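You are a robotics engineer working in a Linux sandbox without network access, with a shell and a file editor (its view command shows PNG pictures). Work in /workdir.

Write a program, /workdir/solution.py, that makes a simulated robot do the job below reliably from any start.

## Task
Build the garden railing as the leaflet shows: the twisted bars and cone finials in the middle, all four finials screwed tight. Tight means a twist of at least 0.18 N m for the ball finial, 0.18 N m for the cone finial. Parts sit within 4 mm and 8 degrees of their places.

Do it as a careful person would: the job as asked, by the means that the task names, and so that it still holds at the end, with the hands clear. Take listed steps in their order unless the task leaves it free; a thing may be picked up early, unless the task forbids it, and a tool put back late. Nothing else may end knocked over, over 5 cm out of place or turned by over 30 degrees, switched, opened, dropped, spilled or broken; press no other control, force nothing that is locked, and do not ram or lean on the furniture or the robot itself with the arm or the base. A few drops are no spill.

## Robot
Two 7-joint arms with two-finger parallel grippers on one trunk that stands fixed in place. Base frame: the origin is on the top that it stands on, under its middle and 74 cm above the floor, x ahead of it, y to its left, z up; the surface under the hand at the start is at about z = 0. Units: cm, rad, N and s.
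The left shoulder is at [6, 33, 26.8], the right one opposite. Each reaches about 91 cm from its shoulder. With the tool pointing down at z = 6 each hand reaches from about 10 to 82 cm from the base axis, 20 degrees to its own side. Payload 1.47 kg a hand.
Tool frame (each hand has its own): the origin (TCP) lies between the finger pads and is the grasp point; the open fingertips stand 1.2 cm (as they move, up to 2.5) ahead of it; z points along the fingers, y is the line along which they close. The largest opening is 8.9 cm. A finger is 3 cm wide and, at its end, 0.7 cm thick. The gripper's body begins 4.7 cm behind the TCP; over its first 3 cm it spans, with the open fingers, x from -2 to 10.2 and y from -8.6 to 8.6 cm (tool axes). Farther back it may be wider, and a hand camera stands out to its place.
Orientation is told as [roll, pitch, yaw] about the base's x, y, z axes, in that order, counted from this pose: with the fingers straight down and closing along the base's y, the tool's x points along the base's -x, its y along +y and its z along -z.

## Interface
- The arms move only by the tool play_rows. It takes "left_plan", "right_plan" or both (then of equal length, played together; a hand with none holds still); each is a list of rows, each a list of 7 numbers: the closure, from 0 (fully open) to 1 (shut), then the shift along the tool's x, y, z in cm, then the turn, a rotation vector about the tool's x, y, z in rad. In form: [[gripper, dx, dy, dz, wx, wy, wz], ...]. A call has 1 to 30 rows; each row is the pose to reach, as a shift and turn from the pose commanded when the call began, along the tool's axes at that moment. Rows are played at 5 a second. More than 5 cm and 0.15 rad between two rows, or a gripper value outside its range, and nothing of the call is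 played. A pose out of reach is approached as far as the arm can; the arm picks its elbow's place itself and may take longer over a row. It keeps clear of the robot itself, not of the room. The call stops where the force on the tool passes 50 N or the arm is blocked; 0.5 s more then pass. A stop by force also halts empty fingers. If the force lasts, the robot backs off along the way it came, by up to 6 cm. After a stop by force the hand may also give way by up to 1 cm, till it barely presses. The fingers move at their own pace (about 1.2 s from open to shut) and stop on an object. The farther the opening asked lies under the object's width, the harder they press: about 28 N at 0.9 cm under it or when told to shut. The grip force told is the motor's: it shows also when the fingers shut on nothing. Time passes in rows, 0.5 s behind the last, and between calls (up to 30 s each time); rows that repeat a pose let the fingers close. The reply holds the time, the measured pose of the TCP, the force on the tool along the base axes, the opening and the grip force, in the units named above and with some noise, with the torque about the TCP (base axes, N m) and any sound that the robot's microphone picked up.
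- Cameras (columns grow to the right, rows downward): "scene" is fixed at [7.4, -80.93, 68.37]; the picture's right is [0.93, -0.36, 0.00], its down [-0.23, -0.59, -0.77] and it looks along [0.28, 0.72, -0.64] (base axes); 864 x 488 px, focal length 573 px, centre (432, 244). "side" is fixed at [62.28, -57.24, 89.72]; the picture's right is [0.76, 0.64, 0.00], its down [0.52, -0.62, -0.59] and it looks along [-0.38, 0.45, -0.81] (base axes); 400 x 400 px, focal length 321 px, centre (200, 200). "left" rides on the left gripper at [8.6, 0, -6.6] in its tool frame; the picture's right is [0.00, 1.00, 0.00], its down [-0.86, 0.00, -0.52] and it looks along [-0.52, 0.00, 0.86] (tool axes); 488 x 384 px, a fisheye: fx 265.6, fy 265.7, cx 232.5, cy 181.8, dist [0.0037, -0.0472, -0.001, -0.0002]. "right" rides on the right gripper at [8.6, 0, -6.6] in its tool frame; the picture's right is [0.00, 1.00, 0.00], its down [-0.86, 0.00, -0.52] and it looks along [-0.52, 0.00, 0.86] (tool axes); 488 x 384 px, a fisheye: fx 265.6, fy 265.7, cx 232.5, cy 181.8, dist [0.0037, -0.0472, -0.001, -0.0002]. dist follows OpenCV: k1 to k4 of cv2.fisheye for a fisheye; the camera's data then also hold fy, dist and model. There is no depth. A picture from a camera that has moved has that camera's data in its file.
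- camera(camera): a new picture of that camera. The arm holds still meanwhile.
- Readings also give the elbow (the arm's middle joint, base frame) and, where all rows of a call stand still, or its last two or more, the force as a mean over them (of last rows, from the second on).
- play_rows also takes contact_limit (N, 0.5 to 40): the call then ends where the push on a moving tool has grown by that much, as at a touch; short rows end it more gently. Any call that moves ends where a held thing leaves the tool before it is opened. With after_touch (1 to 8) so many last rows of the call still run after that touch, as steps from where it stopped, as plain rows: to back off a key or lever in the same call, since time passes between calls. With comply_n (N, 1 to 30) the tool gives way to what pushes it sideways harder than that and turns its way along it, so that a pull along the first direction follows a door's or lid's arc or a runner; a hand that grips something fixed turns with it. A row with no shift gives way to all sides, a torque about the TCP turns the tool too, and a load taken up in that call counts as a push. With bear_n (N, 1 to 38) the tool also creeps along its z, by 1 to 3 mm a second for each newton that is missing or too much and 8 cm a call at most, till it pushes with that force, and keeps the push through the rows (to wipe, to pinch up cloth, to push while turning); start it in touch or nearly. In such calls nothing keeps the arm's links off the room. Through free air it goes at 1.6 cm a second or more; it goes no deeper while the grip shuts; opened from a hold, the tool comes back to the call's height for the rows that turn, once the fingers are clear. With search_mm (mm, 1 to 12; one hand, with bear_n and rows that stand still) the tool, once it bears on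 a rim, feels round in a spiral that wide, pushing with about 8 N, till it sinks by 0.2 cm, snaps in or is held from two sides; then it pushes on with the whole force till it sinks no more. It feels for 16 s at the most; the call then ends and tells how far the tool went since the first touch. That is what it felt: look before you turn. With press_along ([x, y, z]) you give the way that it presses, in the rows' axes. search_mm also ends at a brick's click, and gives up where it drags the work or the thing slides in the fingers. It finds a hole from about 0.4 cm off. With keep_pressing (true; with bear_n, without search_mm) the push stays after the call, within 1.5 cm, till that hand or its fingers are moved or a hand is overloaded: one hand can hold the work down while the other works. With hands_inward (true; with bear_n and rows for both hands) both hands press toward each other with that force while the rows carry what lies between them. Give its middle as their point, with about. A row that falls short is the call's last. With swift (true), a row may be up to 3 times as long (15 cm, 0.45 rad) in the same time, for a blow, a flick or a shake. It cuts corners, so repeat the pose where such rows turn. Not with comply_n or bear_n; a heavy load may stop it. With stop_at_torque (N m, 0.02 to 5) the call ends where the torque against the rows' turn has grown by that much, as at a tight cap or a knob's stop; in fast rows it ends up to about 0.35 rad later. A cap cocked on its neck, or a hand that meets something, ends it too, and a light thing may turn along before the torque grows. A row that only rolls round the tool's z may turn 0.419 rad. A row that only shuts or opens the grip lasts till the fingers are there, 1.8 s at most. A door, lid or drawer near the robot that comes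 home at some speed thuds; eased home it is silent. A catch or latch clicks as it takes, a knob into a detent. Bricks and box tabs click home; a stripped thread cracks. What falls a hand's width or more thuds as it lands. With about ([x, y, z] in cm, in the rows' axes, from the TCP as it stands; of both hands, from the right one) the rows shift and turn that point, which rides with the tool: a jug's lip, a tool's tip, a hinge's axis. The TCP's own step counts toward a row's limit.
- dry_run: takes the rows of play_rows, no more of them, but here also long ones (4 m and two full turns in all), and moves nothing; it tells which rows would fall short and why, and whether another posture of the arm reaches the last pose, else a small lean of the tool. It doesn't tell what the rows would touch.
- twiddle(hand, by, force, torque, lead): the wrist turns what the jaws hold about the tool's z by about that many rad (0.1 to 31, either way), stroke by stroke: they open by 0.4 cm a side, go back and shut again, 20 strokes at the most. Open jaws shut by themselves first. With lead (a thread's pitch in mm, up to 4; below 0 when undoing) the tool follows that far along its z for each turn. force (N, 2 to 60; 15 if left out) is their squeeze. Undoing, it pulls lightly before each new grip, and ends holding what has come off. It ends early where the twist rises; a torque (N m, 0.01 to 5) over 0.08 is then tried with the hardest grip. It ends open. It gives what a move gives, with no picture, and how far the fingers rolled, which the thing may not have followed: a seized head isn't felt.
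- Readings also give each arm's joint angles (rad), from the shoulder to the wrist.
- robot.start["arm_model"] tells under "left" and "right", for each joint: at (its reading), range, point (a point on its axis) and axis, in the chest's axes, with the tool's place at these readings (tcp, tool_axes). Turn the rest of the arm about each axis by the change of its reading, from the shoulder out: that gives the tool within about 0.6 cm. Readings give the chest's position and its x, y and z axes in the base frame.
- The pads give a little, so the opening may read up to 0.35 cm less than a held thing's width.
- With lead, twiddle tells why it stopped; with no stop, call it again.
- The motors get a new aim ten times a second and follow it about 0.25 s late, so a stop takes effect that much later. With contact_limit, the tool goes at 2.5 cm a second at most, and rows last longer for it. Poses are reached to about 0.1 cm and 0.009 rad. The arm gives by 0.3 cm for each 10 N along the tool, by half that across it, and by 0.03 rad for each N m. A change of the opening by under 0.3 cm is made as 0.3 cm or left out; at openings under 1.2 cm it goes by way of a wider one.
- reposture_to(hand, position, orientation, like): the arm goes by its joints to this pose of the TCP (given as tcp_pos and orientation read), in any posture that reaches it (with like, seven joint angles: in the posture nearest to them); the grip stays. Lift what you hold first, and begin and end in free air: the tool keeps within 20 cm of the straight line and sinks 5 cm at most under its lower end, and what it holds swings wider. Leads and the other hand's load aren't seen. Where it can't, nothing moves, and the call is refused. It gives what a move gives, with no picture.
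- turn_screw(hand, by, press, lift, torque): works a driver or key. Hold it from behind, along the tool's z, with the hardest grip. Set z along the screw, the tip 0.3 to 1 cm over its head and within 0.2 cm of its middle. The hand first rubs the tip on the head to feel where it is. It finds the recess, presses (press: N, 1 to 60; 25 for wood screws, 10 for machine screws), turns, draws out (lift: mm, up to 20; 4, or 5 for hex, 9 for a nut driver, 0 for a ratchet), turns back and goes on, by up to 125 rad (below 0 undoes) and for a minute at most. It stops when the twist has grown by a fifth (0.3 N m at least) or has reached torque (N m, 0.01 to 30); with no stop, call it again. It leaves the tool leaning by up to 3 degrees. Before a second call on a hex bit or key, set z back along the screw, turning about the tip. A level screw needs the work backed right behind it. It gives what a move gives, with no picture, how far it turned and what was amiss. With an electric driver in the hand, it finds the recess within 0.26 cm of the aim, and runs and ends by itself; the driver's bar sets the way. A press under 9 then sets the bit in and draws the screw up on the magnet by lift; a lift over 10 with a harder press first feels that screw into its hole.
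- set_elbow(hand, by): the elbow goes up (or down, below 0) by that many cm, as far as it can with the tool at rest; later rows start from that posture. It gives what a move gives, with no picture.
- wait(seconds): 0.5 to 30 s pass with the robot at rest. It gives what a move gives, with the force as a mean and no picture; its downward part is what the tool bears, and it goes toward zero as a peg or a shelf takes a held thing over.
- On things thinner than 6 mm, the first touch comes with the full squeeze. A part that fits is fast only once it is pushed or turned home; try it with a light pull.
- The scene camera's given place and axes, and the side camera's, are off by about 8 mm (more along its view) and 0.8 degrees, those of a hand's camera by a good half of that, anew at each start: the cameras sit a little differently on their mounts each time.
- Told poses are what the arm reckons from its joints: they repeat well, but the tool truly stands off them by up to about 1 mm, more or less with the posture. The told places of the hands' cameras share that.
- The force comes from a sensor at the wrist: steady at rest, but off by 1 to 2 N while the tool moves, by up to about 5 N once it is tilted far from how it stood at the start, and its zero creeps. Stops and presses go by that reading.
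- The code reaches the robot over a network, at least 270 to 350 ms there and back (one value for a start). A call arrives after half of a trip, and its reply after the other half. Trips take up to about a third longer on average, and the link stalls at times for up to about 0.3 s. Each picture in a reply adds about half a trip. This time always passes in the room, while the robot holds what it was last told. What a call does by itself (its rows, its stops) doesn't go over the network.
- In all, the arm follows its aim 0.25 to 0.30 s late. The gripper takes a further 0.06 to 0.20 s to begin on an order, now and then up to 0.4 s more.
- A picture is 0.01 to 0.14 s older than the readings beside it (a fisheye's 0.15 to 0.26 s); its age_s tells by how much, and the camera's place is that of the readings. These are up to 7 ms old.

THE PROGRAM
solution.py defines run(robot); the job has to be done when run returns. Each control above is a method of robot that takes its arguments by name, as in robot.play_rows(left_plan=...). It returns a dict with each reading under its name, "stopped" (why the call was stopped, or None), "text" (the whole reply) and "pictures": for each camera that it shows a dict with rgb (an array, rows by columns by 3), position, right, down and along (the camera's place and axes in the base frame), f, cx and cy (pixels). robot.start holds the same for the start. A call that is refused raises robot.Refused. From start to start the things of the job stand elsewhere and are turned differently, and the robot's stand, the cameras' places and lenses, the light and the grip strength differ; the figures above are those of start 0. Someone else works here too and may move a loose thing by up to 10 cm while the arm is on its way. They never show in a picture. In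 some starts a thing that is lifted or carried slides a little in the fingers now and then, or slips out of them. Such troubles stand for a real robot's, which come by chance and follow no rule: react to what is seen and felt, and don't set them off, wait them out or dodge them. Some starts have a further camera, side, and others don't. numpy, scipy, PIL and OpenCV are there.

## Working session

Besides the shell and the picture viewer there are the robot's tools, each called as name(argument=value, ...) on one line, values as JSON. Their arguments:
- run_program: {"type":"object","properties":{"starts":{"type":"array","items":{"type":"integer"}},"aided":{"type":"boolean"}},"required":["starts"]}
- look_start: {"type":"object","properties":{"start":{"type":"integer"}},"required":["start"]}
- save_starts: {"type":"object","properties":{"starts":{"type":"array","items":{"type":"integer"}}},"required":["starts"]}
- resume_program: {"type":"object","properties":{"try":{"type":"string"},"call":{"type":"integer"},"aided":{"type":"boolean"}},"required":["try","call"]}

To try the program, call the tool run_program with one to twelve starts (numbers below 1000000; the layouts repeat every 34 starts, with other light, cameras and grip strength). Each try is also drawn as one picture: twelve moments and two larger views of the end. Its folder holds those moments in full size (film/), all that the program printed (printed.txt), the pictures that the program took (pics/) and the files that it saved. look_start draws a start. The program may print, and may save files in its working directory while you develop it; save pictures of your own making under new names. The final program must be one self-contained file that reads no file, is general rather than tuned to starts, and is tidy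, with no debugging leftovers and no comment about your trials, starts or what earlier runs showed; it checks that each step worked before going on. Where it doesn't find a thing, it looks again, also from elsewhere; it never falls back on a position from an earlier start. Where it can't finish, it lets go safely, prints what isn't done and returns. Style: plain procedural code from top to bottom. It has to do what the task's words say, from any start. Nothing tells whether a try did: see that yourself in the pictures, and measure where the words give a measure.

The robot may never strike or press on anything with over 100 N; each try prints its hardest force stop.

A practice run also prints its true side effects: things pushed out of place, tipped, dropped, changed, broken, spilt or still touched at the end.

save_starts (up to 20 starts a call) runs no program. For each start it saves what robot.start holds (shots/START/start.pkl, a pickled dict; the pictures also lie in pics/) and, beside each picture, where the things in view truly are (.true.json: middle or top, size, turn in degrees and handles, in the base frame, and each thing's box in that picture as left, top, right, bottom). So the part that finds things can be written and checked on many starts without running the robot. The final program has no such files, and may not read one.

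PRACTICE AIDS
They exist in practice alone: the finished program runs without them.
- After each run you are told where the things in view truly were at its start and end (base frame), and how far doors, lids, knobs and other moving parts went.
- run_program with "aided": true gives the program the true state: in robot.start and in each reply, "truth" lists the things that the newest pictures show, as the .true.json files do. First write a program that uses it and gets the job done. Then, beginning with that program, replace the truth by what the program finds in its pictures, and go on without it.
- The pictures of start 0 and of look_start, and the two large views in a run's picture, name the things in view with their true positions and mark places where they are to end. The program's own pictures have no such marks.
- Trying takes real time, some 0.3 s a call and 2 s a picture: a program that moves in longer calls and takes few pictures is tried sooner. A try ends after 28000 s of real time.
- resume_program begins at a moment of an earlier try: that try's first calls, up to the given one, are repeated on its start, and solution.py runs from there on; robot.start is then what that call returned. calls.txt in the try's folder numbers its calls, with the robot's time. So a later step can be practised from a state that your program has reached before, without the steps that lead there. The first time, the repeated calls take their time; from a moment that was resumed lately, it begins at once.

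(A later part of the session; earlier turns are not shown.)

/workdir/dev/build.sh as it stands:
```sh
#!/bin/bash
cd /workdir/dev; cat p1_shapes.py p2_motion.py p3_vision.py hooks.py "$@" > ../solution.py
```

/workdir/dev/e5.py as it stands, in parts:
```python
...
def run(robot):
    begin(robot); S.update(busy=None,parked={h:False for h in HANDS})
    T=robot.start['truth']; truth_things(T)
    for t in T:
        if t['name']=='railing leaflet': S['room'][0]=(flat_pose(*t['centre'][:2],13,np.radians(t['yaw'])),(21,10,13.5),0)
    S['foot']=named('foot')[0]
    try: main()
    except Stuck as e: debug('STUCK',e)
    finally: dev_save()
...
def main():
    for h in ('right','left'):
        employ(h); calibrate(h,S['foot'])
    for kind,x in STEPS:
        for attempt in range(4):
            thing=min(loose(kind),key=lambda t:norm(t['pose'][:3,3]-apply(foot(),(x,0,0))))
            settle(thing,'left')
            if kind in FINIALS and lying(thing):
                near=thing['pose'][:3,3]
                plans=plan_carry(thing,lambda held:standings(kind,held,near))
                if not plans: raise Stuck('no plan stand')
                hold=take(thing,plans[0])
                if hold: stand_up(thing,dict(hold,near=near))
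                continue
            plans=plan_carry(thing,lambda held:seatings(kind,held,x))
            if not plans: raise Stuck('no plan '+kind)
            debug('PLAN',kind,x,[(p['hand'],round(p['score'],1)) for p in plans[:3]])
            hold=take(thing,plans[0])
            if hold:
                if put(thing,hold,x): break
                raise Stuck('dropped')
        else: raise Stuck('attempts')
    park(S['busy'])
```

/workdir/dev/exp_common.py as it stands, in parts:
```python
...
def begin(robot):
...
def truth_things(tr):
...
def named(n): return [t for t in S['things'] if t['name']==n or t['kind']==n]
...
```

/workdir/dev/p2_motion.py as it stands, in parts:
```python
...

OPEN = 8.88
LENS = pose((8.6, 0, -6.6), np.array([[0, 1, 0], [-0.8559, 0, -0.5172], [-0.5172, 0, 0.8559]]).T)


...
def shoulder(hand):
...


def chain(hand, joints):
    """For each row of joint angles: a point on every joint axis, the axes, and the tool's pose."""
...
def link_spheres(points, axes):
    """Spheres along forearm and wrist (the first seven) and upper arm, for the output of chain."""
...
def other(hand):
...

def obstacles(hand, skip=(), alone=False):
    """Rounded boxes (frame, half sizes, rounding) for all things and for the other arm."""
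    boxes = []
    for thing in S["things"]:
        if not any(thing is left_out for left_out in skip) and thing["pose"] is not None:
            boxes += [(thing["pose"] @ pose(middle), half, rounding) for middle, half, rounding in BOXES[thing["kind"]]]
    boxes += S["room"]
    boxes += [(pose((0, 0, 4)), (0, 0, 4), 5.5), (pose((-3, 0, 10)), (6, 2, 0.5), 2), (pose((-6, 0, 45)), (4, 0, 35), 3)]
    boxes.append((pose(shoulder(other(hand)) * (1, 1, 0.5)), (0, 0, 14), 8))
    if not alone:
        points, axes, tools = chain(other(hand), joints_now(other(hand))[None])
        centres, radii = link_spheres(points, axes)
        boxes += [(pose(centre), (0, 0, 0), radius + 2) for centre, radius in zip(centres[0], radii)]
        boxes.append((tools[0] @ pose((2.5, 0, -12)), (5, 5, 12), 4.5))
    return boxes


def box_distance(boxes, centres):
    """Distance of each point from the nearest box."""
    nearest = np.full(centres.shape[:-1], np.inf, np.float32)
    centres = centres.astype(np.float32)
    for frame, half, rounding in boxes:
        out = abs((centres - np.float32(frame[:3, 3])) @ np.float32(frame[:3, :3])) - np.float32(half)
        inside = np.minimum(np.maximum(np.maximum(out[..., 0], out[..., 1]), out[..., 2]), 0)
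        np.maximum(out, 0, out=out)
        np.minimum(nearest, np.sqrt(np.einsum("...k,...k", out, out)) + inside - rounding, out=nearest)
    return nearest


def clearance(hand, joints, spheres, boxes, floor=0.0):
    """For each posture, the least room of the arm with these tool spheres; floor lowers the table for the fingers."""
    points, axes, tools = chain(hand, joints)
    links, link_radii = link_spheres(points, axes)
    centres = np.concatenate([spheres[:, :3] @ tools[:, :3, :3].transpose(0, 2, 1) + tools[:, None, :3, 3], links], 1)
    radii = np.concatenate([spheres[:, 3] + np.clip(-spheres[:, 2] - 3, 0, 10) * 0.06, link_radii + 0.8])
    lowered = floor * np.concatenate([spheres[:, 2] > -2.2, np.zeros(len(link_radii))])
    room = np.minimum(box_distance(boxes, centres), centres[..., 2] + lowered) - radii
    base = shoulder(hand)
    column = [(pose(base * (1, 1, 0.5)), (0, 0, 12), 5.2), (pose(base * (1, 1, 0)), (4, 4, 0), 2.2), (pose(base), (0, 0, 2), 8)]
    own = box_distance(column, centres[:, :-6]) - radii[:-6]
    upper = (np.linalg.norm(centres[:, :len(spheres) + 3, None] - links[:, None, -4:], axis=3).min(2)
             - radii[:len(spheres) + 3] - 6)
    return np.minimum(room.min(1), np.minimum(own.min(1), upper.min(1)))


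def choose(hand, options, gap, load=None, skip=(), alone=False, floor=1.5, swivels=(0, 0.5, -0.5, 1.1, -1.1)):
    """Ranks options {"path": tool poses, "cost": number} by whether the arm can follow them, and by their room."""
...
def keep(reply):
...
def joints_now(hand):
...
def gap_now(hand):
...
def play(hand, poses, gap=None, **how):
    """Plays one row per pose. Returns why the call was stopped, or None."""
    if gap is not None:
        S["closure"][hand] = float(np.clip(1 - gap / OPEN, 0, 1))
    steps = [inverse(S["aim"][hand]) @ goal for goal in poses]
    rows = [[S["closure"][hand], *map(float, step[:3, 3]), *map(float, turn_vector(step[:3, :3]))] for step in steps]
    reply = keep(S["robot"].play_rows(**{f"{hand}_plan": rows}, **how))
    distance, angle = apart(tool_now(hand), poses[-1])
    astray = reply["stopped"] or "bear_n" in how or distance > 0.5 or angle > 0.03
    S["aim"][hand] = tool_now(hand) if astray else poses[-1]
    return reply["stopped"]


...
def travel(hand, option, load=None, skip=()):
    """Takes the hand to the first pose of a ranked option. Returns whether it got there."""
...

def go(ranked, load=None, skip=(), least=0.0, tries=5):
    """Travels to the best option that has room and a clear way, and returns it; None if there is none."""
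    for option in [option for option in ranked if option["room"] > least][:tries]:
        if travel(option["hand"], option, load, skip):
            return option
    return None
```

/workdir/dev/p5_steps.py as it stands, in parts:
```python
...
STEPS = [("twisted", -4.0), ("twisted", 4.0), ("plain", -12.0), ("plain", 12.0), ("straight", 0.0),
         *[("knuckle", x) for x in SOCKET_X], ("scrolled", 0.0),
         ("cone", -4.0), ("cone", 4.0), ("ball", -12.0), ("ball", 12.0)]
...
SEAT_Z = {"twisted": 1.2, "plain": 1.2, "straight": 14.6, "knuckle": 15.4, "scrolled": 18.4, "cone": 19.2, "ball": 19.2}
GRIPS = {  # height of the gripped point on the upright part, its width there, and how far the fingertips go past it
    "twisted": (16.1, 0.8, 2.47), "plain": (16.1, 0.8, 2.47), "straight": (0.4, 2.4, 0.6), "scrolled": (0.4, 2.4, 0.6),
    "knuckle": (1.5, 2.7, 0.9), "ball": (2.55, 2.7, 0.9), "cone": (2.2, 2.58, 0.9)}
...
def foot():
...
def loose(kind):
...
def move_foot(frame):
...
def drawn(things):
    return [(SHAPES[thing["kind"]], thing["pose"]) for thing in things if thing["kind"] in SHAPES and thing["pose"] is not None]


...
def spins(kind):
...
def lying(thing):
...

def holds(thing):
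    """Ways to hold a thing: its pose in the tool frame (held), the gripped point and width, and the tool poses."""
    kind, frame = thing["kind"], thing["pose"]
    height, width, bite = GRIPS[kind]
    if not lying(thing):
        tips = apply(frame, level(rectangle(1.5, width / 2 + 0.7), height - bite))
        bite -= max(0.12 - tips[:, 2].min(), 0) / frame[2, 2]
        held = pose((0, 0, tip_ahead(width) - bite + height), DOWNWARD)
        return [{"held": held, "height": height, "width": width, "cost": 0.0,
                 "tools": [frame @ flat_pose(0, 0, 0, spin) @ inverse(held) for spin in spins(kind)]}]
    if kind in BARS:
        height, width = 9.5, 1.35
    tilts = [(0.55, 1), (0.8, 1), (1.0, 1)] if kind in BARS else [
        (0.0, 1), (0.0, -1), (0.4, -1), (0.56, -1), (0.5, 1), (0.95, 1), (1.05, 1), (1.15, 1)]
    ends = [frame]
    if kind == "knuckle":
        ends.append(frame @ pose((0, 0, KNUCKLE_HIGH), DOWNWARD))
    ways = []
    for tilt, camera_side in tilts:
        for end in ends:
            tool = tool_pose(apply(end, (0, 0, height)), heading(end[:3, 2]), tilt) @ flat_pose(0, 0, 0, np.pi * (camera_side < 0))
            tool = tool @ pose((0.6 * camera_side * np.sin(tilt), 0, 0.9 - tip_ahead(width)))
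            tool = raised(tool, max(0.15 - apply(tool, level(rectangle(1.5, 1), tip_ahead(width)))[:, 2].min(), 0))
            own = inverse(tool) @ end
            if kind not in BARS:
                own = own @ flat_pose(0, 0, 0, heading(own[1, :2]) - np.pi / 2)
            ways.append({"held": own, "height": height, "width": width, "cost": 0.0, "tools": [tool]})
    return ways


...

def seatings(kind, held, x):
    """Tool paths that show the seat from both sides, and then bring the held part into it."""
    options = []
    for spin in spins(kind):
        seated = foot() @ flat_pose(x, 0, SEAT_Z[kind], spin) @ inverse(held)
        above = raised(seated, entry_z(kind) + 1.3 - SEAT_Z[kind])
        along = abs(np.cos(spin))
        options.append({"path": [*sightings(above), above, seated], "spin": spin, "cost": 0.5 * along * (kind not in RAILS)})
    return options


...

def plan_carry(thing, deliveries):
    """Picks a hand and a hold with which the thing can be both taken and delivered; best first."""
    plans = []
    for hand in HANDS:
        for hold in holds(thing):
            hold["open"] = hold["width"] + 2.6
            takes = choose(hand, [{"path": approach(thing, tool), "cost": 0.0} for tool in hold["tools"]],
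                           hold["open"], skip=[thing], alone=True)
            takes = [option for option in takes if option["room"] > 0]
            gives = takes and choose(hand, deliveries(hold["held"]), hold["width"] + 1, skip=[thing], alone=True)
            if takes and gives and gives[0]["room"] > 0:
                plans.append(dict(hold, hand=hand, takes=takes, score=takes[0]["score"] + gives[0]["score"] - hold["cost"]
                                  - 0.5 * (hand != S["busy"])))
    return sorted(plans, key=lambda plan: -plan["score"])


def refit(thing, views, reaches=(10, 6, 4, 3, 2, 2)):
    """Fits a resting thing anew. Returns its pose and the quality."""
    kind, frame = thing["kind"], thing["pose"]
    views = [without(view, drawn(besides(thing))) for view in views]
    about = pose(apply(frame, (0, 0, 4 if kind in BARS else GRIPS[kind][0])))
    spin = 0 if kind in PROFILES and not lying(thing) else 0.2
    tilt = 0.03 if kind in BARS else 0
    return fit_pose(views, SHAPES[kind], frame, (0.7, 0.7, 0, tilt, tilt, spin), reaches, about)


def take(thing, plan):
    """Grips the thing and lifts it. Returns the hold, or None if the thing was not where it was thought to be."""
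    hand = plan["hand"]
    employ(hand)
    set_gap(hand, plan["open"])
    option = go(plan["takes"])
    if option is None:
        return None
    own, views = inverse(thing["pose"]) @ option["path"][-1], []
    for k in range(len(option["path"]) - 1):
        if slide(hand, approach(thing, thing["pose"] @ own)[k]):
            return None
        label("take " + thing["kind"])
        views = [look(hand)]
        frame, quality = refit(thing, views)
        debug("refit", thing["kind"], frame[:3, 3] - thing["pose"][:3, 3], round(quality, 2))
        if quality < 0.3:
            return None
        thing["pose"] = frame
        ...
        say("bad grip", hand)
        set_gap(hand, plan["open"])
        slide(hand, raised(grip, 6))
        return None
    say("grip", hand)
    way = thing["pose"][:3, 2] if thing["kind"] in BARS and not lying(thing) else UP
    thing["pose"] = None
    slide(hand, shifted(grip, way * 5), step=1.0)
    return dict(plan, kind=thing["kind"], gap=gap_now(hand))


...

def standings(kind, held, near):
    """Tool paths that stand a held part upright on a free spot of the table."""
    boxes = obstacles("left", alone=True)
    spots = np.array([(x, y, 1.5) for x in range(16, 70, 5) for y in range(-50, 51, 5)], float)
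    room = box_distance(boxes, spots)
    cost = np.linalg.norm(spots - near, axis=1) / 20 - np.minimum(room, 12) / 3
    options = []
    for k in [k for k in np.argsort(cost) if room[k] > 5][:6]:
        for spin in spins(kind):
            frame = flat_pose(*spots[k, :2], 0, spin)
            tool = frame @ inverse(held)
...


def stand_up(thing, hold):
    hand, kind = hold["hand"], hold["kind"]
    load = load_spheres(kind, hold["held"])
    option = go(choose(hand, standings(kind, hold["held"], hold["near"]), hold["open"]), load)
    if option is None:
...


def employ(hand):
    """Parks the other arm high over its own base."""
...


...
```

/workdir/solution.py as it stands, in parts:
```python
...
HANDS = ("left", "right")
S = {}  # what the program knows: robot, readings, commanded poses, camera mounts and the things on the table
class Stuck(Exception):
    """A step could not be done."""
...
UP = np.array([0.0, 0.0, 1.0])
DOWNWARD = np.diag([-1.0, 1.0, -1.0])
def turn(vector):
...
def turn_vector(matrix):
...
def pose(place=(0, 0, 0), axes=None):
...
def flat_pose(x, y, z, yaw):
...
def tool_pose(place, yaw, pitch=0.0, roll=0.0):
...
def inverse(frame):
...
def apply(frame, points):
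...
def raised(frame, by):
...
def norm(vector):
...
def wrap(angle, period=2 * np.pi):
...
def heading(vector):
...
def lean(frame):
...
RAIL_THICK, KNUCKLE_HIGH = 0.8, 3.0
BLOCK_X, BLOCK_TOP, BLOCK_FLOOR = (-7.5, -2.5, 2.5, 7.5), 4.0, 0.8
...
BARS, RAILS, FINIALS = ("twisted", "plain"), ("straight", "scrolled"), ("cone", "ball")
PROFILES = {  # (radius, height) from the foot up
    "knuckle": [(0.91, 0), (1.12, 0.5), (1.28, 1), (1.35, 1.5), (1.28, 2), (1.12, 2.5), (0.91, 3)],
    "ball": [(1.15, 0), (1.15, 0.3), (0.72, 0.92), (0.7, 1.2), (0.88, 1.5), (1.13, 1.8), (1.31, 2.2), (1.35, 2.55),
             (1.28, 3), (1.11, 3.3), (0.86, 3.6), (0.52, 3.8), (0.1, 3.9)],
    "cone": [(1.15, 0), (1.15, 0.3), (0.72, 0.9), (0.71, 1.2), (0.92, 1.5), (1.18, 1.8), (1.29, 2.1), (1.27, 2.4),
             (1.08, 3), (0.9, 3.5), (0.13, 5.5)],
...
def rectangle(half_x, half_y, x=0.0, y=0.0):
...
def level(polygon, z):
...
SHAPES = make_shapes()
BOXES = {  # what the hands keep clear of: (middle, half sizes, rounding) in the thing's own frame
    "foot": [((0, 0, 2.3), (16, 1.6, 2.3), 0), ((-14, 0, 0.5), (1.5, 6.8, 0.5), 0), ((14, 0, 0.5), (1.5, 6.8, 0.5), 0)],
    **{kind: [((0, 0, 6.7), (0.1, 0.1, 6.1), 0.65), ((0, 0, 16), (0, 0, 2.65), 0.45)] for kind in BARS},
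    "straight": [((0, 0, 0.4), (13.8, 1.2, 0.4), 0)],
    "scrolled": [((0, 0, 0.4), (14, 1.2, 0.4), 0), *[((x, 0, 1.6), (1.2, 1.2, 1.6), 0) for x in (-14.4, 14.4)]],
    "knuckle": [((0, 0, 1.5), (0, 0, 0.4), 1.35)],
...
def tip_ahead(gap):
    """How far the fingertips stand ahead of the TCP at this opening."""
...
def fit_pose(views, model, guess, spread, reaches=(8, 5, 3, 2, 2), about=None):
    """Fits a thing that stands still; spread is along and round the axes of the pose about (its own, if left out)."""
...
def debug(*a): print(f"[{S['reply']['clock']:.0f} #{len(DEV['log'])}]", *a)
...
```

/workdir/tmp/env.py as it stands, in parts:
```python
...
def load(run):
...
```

View /workdir/tmp/a.png

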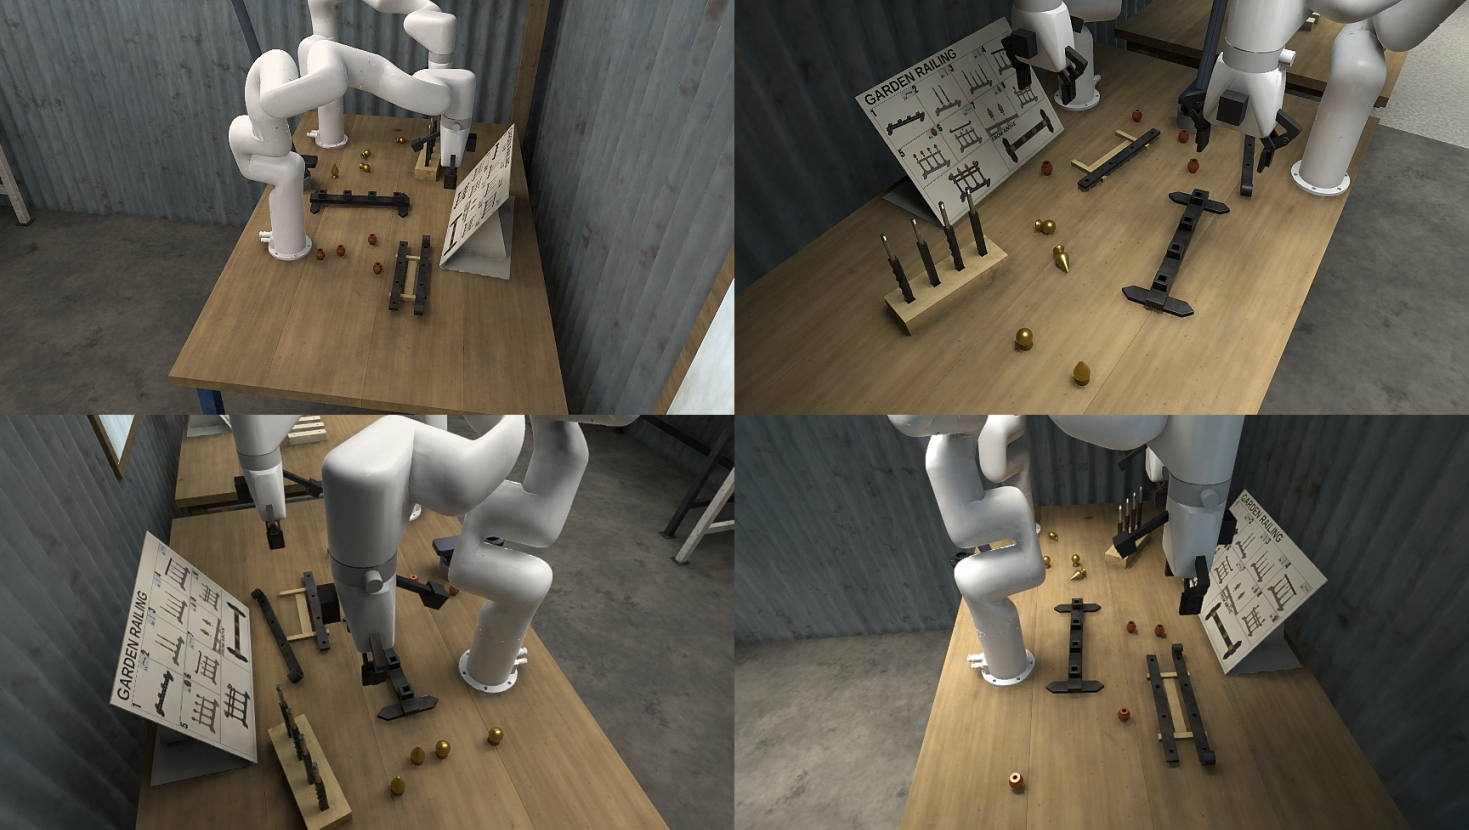

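```bash
cd /workdir; python3 - <<'EOF'
s=open('dev/p2_motion.py').read()
a=s.index('def obstacles('); b=s.index('def box_distance')
s=s[:a]+'''def column(hand):
    base = shoulder(hand)
    return [(pose(base * (1, 1, 0.5)), (0, 0, 12), 5.0), (pose(base * (1, 1, 0)), (0, 0, 0), 6.6), (pose(base), (0, 0, 2), 6.5),
            (pose(base * (1, 1, 0) + (-7, 0, 3.5)), (2, 1, 1), 1.5)]


def fixtures(skip=()):
    """Rounded boxes (frame, half sizes, rounding) for the things on the table, the walls and the robot's post."""
    boxes = [(pose((0, 0, 4)), (0, 0, 4), 5.5), (pose((-3, 0, 10)), (6, 2, 0.5), 2), (pose((-6, 0, 45)), (4, 0, 35), 3)]
    for thing in S["things"]:
        if not any(thing is left_out for left_out in skip) and thing["pose"] is not None:
            boxes += [(thing["pose"] @ pose(middle), half, rounding) for middle, half, rounding in BOXES[thing["kind"]]]
    return boxes + S["room"]


def obstacles(hand, skip=(), alone=False):
    """The fixtures and the other arm, as it stands or, for a hand that works alone, as it is parked."""
    points, axes, tools = chain(other(hand), (PARKED if alone else joints_now(other(hand)))[None])
    centres, radii = link_spheres(points, axes)
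    arm = [(pose(centre), (0, 0, 0), radius + 1) for centre, radius in zip(centres[0], radii)]
    return fixtures(skip) + column(other(hand)) + arm + [(tools[0] @ pose((2.5, 0, -12)), (5, 5, 12), 4.5)]


'''+s[b:]
s=s.replace('''OPEN = 8.88
''','''OPEN = 8.88
PARKED = np.array([0, -0.6, 0, 1.6, 0, 1.2, 0])
''')
s=s.replace('''    base = shoulder(hand)
    column = [(pose(base * (1, 1, 0.5)), (0, 0, 12), 5.2), (pose(base * (1, 1, 0)), (4, 4, 0), 2.2), (pose(base), (0, 0, 2), 8)]
    own = box_distance(column, centres[:, :-6]) - radii[:-6]
''','''    own = box_distance(column(hand), centres[:, :-6]) - radii[:-6] + 0.6
''')
s=s.replace("- radii[:len(spheres) + 3] - 6)","- radii[:len(spheres) + 3] - 5)")
a=s.index('def go(ranked')
s=s[:a]+'''def rows_for(hand, poses):
    steps = [inverse(S["aim"][hand]) @ goal for goal in poses]
    return [[S["closure"][hand], *map(float, step[:3, 3]), *map(float, turn_vector(step[:3, :3]))] for step in steps]


def in_reach(hand, poses):
    return not len(poses) or "every row is in reach" in S["robot"].dry_run(**{f"{hand}_plan": rows_for(hand, poses)})["text"]


def go(ranked, load=None, skip=(), least=0.0, tries=6):
    """Travels to the best option that has room and a clear way, and returns it; None if there is none."""
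    for option in [option for option in ranked if option["room"] > least][:tries]:
        if travel(option["hand"], option, load, skip) and in_reach(option["hand"], option["path"][1:]):
            return option
        debug("option failed", option["path"][0][:3, 3], option["room"])
    return None


def park(hand):
    """Folds the arm high over its own base."""
    joints = np.r_[PARKED[:6], np.clip(joints_now(hand)[6], -2.6, 2.6)]
    if abs(joints_now(hand) - joints).max() > 0.2:
        if not travel(hand, {"path": chain(hand, joints[None])[2], "joints": joints}):
            debug("park failed", hand)


def employ(hand):
    park(other(hand))
    S["busy"] = hand
'''
s=s.replace('''    steps = [inverse(S["aim"][hand]) @ goal for goal in poses]
    rows = [[S["closure"][hand], *map(float, step[:3, 3]), *map(float, turn_vector(step[:3, :3]))] for step in steps]
    reply = keep(S["robot"].play_rows(**{f"{hand}_plan": rows}, **how))''','''    reply = keep(S["robot"].play_rows(**{f"{hand}_plan": rows_for(hand, poses)}, **how))''')
open('dev/p2_motion.py','w').write(s)

s=open('dev/p5_steps.py').read()
s=s[:s.index('def employ(hand)')].rstrip()+'\n'
a=s.index('def holds(thing)'); b=s.index('def seatings')
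s=s[:a]+'''def grip_on(point, axes, width, bite):
    """The tool pose that has the point between the pads, with the fingertips clear of the table."""
    tool = pose(point, axes) @ pose((0.6 * axes[2, 0], 0, bite - tip_ahead(width)))
    tips = apply(tool, level(rectangle(1.5, width / 2 + 0.7), tip_ahead(width)))
    return raised(tool, max(0.13 - tips[:, 2].min(), 0))


def holds(thing):
    """Ways to hold a thing: its pose in the tool frame (held), the gripped point and width, and the tool poses."""
    kind, frame = thing["kind"], thing["pose"]
    height, width, bite = GRIPS[kind]
    ways = []
    if not lying(thing):
        for tilt in (0, 0.2, -0.2) if kind in RAILS else (0, 0.3, -0.3, 0.6, -0.6):
            deep = bite - 1.2 * abs(tilt) * (kind in BARS)
            turned = [frame @ flat_pose(0, 0, 0, spin) for spin in spins(kind)]
            tools = [grip_on(apply(own, (0, 0, height)), own[:3, :3] @ turn((0, tilt, 0)) @ DOWNWARD, width, deep) for own in turned]
            ways.append({"helds": [inverse(tool) @ own for tool, own in zip(tools, turned)], "tools": tools, "cost": 4 * abs(tilt)})
    else:
        tilts = [(0, 1), (0, -1), (0.4, -1), (0.56, -1), (0.5, 1), (0.95, 1), (1.05, 1), (1.15, 1)]
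        if kind in BARS:
            height, width, tilts = 9.5, 1.35, [(0.55, 1), (0.8, 1), (1.0, 1)]
        ends = [frame] + [frame @ pose((0, 0, KNUCKLE_HIGH), DOWNWARD)] * (kind == "knuckle")
        for (tilt, camera_side), end in [(tilt, end) for tilt in tilts for end in ends]:
            axes = tool_pose((0, 0, 0), heading(end[:3, 2]), tilt)[:3, :3] * (camera_side, camera_side, 1)
            tool = grip_on(apply(end, (0, 0, height)), axes, width, 0.9)
            own = inverse(tool) @ end
            spin = heading(own[1, :2]) - np.pi / 2
            own = own @ flat_pose(0, 0, 0, spin - wrap(spin, np.pi / 2) * (kind in BARS))
            ways.append({"helds": [own], "tools": [tool], "cost": 0.0})
    return [dict(way, height=height, width=width, open=width + 2.6) for way in ways]


def approach(tool):
    """Tool poses from which a thing is looked at and then taken."""
    return [raised(tool @ pose((0, 0, -5)), 3), tool @ pose((0, 0, -3)), tool]


'''+s[b:]
s=s.replace('''    options = []
    for spin in spins(kind):
        seated''','''    if kind in FINIALS and held[2, 2] > -0.99:
        return []
    options = []
    for spin in spins(kind):
        seated''')
a=s.index('def plan_carry'); b=s.index('def refit')
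s=s[:a]+'''def plan_carry(thing, deliveries):
    """Hands and holds with which the thing can be both taken and delivered; best first."""
    plans = []
    for hold in sorted(holds(thing), key=lambda hold: hold["cost"]):
        if any(plan["room"] > 0.55 and plan["cost"] < hold["cost"] for plan in plans):
            break
        paths = deliveries(hold["helds"][0])
        for hand in HANDS if paths else ():
            takes = choose(hand, [{"path": approach(tool), "held": held, "cost": 0.0} for tool, held in zip(hold["tools"], hold["helds"])],
                           hold["open"], skip=[thing], alone=True)
            gives = takes and takes[0]["room"] > 0 and choose(hand, paths, hold["width"] + 1, skip=[thing], alone=True)
            if gives and gives[0]["room"] > 0:
                plans.append(dict(hold, hand=hand, takes=takes, room=min(takes[0]["room"], gives[0]["room"]),
                                  score=takes[0]["score"] + gives[0]["score"] - hold["cost"] - 0.5 * (hand != S["busy"])))
    return sorted(plans, key=lambda plan: -plan["score"])


'''+s[b:]
s=s.replace('''    return fit_pose(views, SHAPES[kind], frame, (0.7''','''    model = SHAPES[kind]
    if kind in BARS and not lying(thing):
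        model = dict(model, points=np.maximum(model["points"], (-1, -1, BLOCK_TOP - BLOCK_FLOOR)))
    return fit_pose(views, model, frame, (0.7''')
s=s.replace('approach(thing, thing["pose"] @ own)[k]','approach(thing["pose"] @ own)[k]')
s=s.replace('return dict(plan, kind=thing["kind"], gap=gap_now(hand))','return dict(plan, kind=thing["kind"], held=option["held"])')
s=s.replace('if thing["kind"] in SHAPES and thing["pose"] is not None]','if thing["kind"] not in ("block", "rest") and thing["pose"] is not None]')
a=s.index('def standings'); b=s.index('def stand_up')
s=s[:a]+'''def free_spots(kind, x, near):
    """Spots on the table, with their costs, from which an upright part could be brought to its seat."""
    height, width, bite = GRIPS[kind]
    held = pose((0, 0, tip_ahead(width) - bite + height), DOWNWARD)
    able = [hand for hand in HANDS if any(option["room"] > 0 for option in choose(hand, seatings(kind, held, x), width + 1, alone=True))]
    spots = np.array([(a, b, 1.5) for a in range(14, 72, 4) for b in range(-56, 57, 4)], float)
    room = box_distance(fixtures(), spots)
    reach = np.min([abs(np.linalg.norm((spots - shoulder(hand))[:, :2], axis=1) - 43) for hand in able or HANDS], 0)
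    cost = np.linalg.norm(spots - near, axis=1) / 25 - np.minimum(room, 12) / 3 + reach / 20 + 100 * ((room < 4.5) | (reach > 17))
    found = []
    while len(found) < 6 and cost.min() < 50:
        k = cost.argmin()
        found.append((spots[k], cost[k]))
        cost[np.linalg.norm(spots - spots[k], axis=1) < 9] = 100
    return [(spot, price - found[0][1]) for spot, price in found]


def standings(kind, held, spots):
    """Tool paths that stand a held part upright on one of the spots; a steep tool leaves it leaning a little."""
    tool = inverse(held)
    extra = max(lean(tool @ pose(axes=DOWNWARD)) - (1.12 if tool[2, 0] > 0 else 0.56), 0)
    if extra > 0.14:
        return []
    hinge = np.cross(tool[:3, 2], -UP)
    tool = pose(UP * 1.15 * np.sin(extra), turn(hinge / max(norm(hinge), 1e-9) * extra)) @ tool
    frames = [(flat_pose(*spot[:2], 0, spin), cost) for spot, cost in spots for spin in spins(kind)]
    return [{"path": [raised(frame @ tool, 4), frame @ tool, frame @ tool @ pose((0, 0, -4))], "cost": cost + 5 * extra, "frame": frame}
            for frame, cost in frames]


'''+s[b:]
s=s.replace('def stand_up(thing, hold):','def stand_up(thing, hold, spots):').replace('hold["held"], hold["near"])','hold["held"], spots)')
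open('dev/p5_steps.py','w').write(s)

s=open('dev/e5.py').read()
a=s.index("            if kind in FINIALS and lying"); b=s.index("            debug('PLAN'")
s=s[:a]+'''            plans=plan_carry(thing,lambda held:seatings(kind,held,x))
            if not plans:
                spots=free_spots(kind,x,thing['pose'][:3,3])
                plans=plan_carry(thing,lambda held:standings(kind,held,spots))
                if not plans: raise Stuck('no plan stand')
                hold=take(thing,plans[0])
                if hold: stand_up(thing,hold,spots)
                continue
'''+s[b:]
s=s.replace(",parked={h:False for h in HANDS}","")
open('dev/e5.py','w').write(s)
EOF
cat > tmp/plan_test.py <<'EOF'
exec(open('/workdir/solution.py').read())
TR=pickle.load(open('/workdir/data/truth.pkl','rb'))
import sys
def why(thing,deliv):
    o=[]
    for hand in HANDS:
        for hold in holds(thing):
            D=deliv(hold['helds'][0])
            if not D: continue
            t=choose(hand,[{'path':approach(tool),'cost':0} for tool in hold['tools']],hold['width']+2.6,skip=[thing],alone=True)
            g=choose(hand,D,hold['width']+1,skip=[thing],alone=True)
            f=lambda r:f"{max(x['room'] for x in r):.1f}" if r else '-'
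            o.append(f"{hand[0]}:{f(t)}/{f(g)}")
    print('   why',s,thing['kind'],lying(thing),thing['pose'][:3,3].round(),'to',apply(foot(),(x,0,0)).round(),' '.join(o))
for s in map(int,sys.argv[1:]):
    class R: start=pickle.load(open(f'/workdir/shots/{s}/start.pkl','rb')); Refused=Exception
    begin(R); S.update(busy=None); truth_things(TR[s]); S['foot']=named('foot')[0]
    S['room']=[]
    out=[]; t0=time.time()
    for kind,x in STEPS:
        thing=min(loose(kind),key=lambda t:norm(t['pose'][:3,3]-apply(foot(),(x,0,0))))
        plans=plan_carry(thing,lambda held:seatings(kind,held,x))
        if not plans and kind in PROFILES:
            spots=free_spots(kind,x,thing['pose'][:3,3]); plans=plan_carry(thing,lambda held:standings(kind,held,spots))
            out.append('^' if plans else 'NONE')
            if not plans and not lying(thing): why(thing,lambda held:standings(kind,held,spots))
            thing['pose']=pose(spots[0][0]*(1,1,0))
            plans=plan_carry(thing,lambda held:seatings(kind,held,x))
        out.append(kind[:2]+':'+(','.join(f"{p['hand'][0]}{p['room']:.1f}{'t'*int(p['cost'])}" for p in plans[:1]) or 'NONE'))
        if not plans: why(thing,lambda held:seatings(kind,held,x))
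        thing['seat']=flat_pose(x,0,SEAT_Z[kind],0); move_foot(foot())
    if 'NONE' in str(out) or len(sys.argv)<7: print(s,' '.join(out),round(time.time()-t0))
EOF
dev/build.sh p5_steps.py exp_common.py e5.py; python3 tmp/plan_test.py 0 3 7 17 25
```

```text
0 tw:l2.9 tw:l2.2 pl:l2.2 pl:l2.2 st:l1.3 kn:l1.1 kn:l1.1 kn:l1.1 kn:r1.1 sc:r1.6 ^ co:r1.4 ^ co:l1.4 ^ ba:r0.6 NONE ba:l0.6 7
3 tw:l2.9 tw:l2.2 pl:l2.2 pl:r2.2 st:r1.1 kn:l1.1 kn:l1.1 kn:l0.6t kn:r1.1 sc:r1.3 co:l1.4 ^ co:l1.4 ^ ba:l0.6 ^ ba:r0.6 7
7 tw:l1.5 tw:l2.2 pl:r1.4 pl:l2.2 st:r1.3 kn:r1.1 kn:l1.1 kn:l1.1 kn:r1.1 sc:r1.3 ^ co:r1.4 NONE co:l1.4 ba:r0.6 ba:r0.6 3
17 tw:r2.9 tw:r2.4t pl:r2.4t pl:r2.4t st:l1.3 kn:l1.1 kn:l1.1 kn:l0.9t kn:l0.9t sc:r1.6 NONE co:l1.4 co:l1.4 ^ ba:l0.6 ^ ba:r0.6 6
25 tw:l2.3 tw:l2.2 pl:l1.9 pl:l2.2 st:r0.8 kn:r0.6t kn:l1.1 kn:l1.1 kn:l1.1 sc:r0.4 co:l1.2 co:l1.4 ba:l0.6 ^ ba:l0.6 4
```

```bash
cd /workdir; python3 tmp/plan_test.py $(seq 1 2 33) > tmp/o1.txt & python3 tmp/plan_test.py $(seq 2 2 32) > tmp/o2.txt; wait; cat tmp/o1.txt tmp/o2.txt | cut -c1-250
```

```text
1 tw:l2.9 tw:l2.2 pl:l2.2 pl:l2.2 st:r1.3 kn:l1.1 kn:l1.1 kn:l1.0 kn:r1.1 sc:r1.6 ^ co:l1.4 ^ co:l1.4 NONE ba:l0.6 ba:r0.6 4
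5 tw:l2.9 tw:l2.2 pl:l2.2 pl:l2.2 st:r0.8 kn:r1.1 kn:l1.1 kn:l0.9t kn:r0.9t sc:r1.6 ^ co:l1.4 ^ co:l1.4 NONE ba:l0.6 ba:r0.6 5
7 tw:l1.5 tw:l2.2 pl:r1.4 pl:l2.2 st:r1.3 kn:r1.1 kn:l1.1 kn:l1.1 kn:r1.1 sc:r1.3 ^ co:r1.4 NONE co:l1.4 ba:r0.6 ba:r0.6 3
9 tw:l2.9 tw:l2.2 pl:l2.2 pl:l2.2 st:r1.3 kn:l1.1 kn:l1.1 kn:l1.1 kn:r1.1 sc:r1.3 NONE co:l1.4 co:r1.4 NONE ba:l0.6 NONE ba:l0.6 4
13 tw:l2.9 tw:l2.2 pl:l2.2 pl:r2.2 st:r1.3 kn:l1.1 kn:l1.1 kn:l0.7 kn:r1.1 sc:r1.3 ^ co:l1.4 NONE co:l1.4 NONE ba:r0.3 ^ ba:l0.6 4
15 tw:l3.0 tw:l2.2 pl:r2.2 pl:l2.2 st:r0.8 kn:l0.9t kn:r0.9t kn:r1.1 kn:r1.1 sc:r0.8 NONE co:l1.4 NONE co:l1.4 ba:r0.6 ba:r0.6 4
17 tw:r2.9 tw:r2.4t pl:r2.4t pl:r2.4t st:l1.3 kn:l1.1 kn:l1.1 kn:l0.9t kn:l0.9t sc:r1.6 NONE co:l1.4 co:l1.4 ^ ba:l0.6 ^ ba:r0.6 6
21 tw:l2.9 tw:l2.2 pl:l2.2 pl:l2.2 st:r1.3 kn:l1.1 kn:l0.9t kn:r0.8tt kn:r0.9t sc:r1.3 NONE co:l1.4 co:r1.2 ^ ba:l0.6 ba:r0.6 6
23 tw:l2.9 tw:l2.2 pl:l2.2 pl:l2.2 st:r0.8 kn:l1.1 kn:r1.1 kn:r1.1 kn:r0.8tt sc:r0.8 ^ co:l1.4 NONE co:l1.4 ^ ba:l0.6 ^ ba:l0.6 6
27 tw:l2.9 tw:l2.2 pl:l2.2 pl:l1.2 st:l1.3 kn:r0.9t kn:r1.1 kn:r1.1 kn:r1.1 sc:r1.3 NONE co:l1.4 co:r1.4 ba:r0.6 ba:r0.6 3
29 tw:l2.9 tw:l2.2 pl:l2.2 pl:l2.2 st:r1.3 kn:l1.1 kn:r1.1 kn:r1.1 kn:r1.1 sc:r1.3 NONE co:l1.4 ^ co:l1.4 ba:r0.6 ba:l0.6 4
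31 tw:l2.9 tw:l2.2 pl:l2.2 pl:l2.2 st:l1.3 kn:r1.1 kn:l1.1 kn:r1.1 kn:r1.1 sc:l1.3 NONE co:l1.4 ^ co:l1.4 NONE ba:l0.6 ^ ba:l0.6 4
33 tw:l2.9 tw:l2.2 pl:l2.2 pl:l2.2 st:r1.3 kn:l0.9t kn:l0.9t kn:r1.1 kn:r1.1 sc:r1.3 NONE co:r1.4 ^ co:l1.4 NONE ba:r0.6 ba:r0.6 5
2 tw:l2.9 tw:l2.2 pl:l2.2 pl:l2.2 st:r1.3 kn:r1.1 kn:r1.1 kn:r1.1 kn:r1.1 sc:r1.9 NONE co:l1.4 ^ co:l1.4 NONE ba:l0.6 ba:r0.2 4
4 tw:l2.9 tw:l2.2 pl:l2.2 pl:l2.2 st:r0.8 kn:l0.9t kn:l1.1 kn:r1.1 kn:r1.1 sc:r0.8 ^ co:l1.4 NONE co:l1.4 ^ ba:l0.6 ba:r0.6 6
10 tw:l2.9 tw:l2.2 pl:l2.2 pl:l2.2 st:l1.3 kn:l0.9t kn:l1.1 kn:r0.9t kn:r1.1 sc:r1.6 NONE co:l1.4 ^ co:l1.4 NONE ba:l0.6 ^ ba:l0.6 5
12 tw:l2.9 tw:l2.2 pl:l2.2 pl:l2.2 st:r0.2 kn:r0.9t kn:l1.1 kn:l0.9t kn:r0.8tt sc:r0.8 NONE co:l1.0 NONE co:l1.4 ba:r0.6 ba:r0.6 5
14 tw:l3.0 tw:l2.2 pl:l2.2 pl:l2.2 st:r1.3 kn:r1.1 kn:l1.1 kn:l0.9 kn:r0.9t sc:r1.3 NONE co:l1.4 NONE co:l1.4 ba:r0.6 NONE ba:l0.6 4
16 tw:l2.9 tw:l2.2 pl:r2.2 pl:l2.2 st:r0.8 kn:l1.1 kn:r1.1 kn:r1.1 kn:r1.1 sc:r1.6 NONE co:l1.4 ^ co:l1.4 ^ ba:r0.6 ^ ba:r0.6 5
18 tw:l2.9 tw:l2.2 pl:l2.2 pl:l2.2 st:r1.3 kn:l1.1 kn:l0.6 kn:r1.1 kn:r1.1 sc:r1.3 ^ co:l1.4 co:l1.4 ^ ba:l0.6 NONE ba:l0.6 4
26 tw:l2.9 tw:l2.2 pl:l2.2 pl:r2.2 st:r1.3 kn:l1.1 kn:l0.9t kn:r0.9t kn:r1.1 sc:r1.3 NONE co:l1.4 co:r1.1 ba:l0.6 ^ ba:l0.6 5
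28 tw:l3.0 tw:l2.2 pl:l2.2 pl:l2.2 st:l1.3 kn:l1.1 kn:l0.9t kn:l1.1 kn:l0.9t sc:r1.3 NONE co:r1.4 ^ co:l1.4 ^ ba:r0.6 ^ ba:l0.6 7
30 tw:l3.0 tw:l2.2 pl:l2.2 pl:l2.2 st:r1.3 kn:l1.1 kn:l0.7t kn:r0.9t kn:r0.9t sc:r1.3 NONE co:l1.4 NONE co:l1.4 ^ ba:l0.6 ^ ba:l0.6 6
32 tw:l2.9 tw:l2.2 pl:l2.2 pl:l2.2 st:r1.3 kn:l1.1 kn:l0.9t kn:l1.1 kn:l0.9t sc:r1.2 co:r0.0 NONE co:l1.4 ba:r0.6 ^ ba:l0.6 5
```

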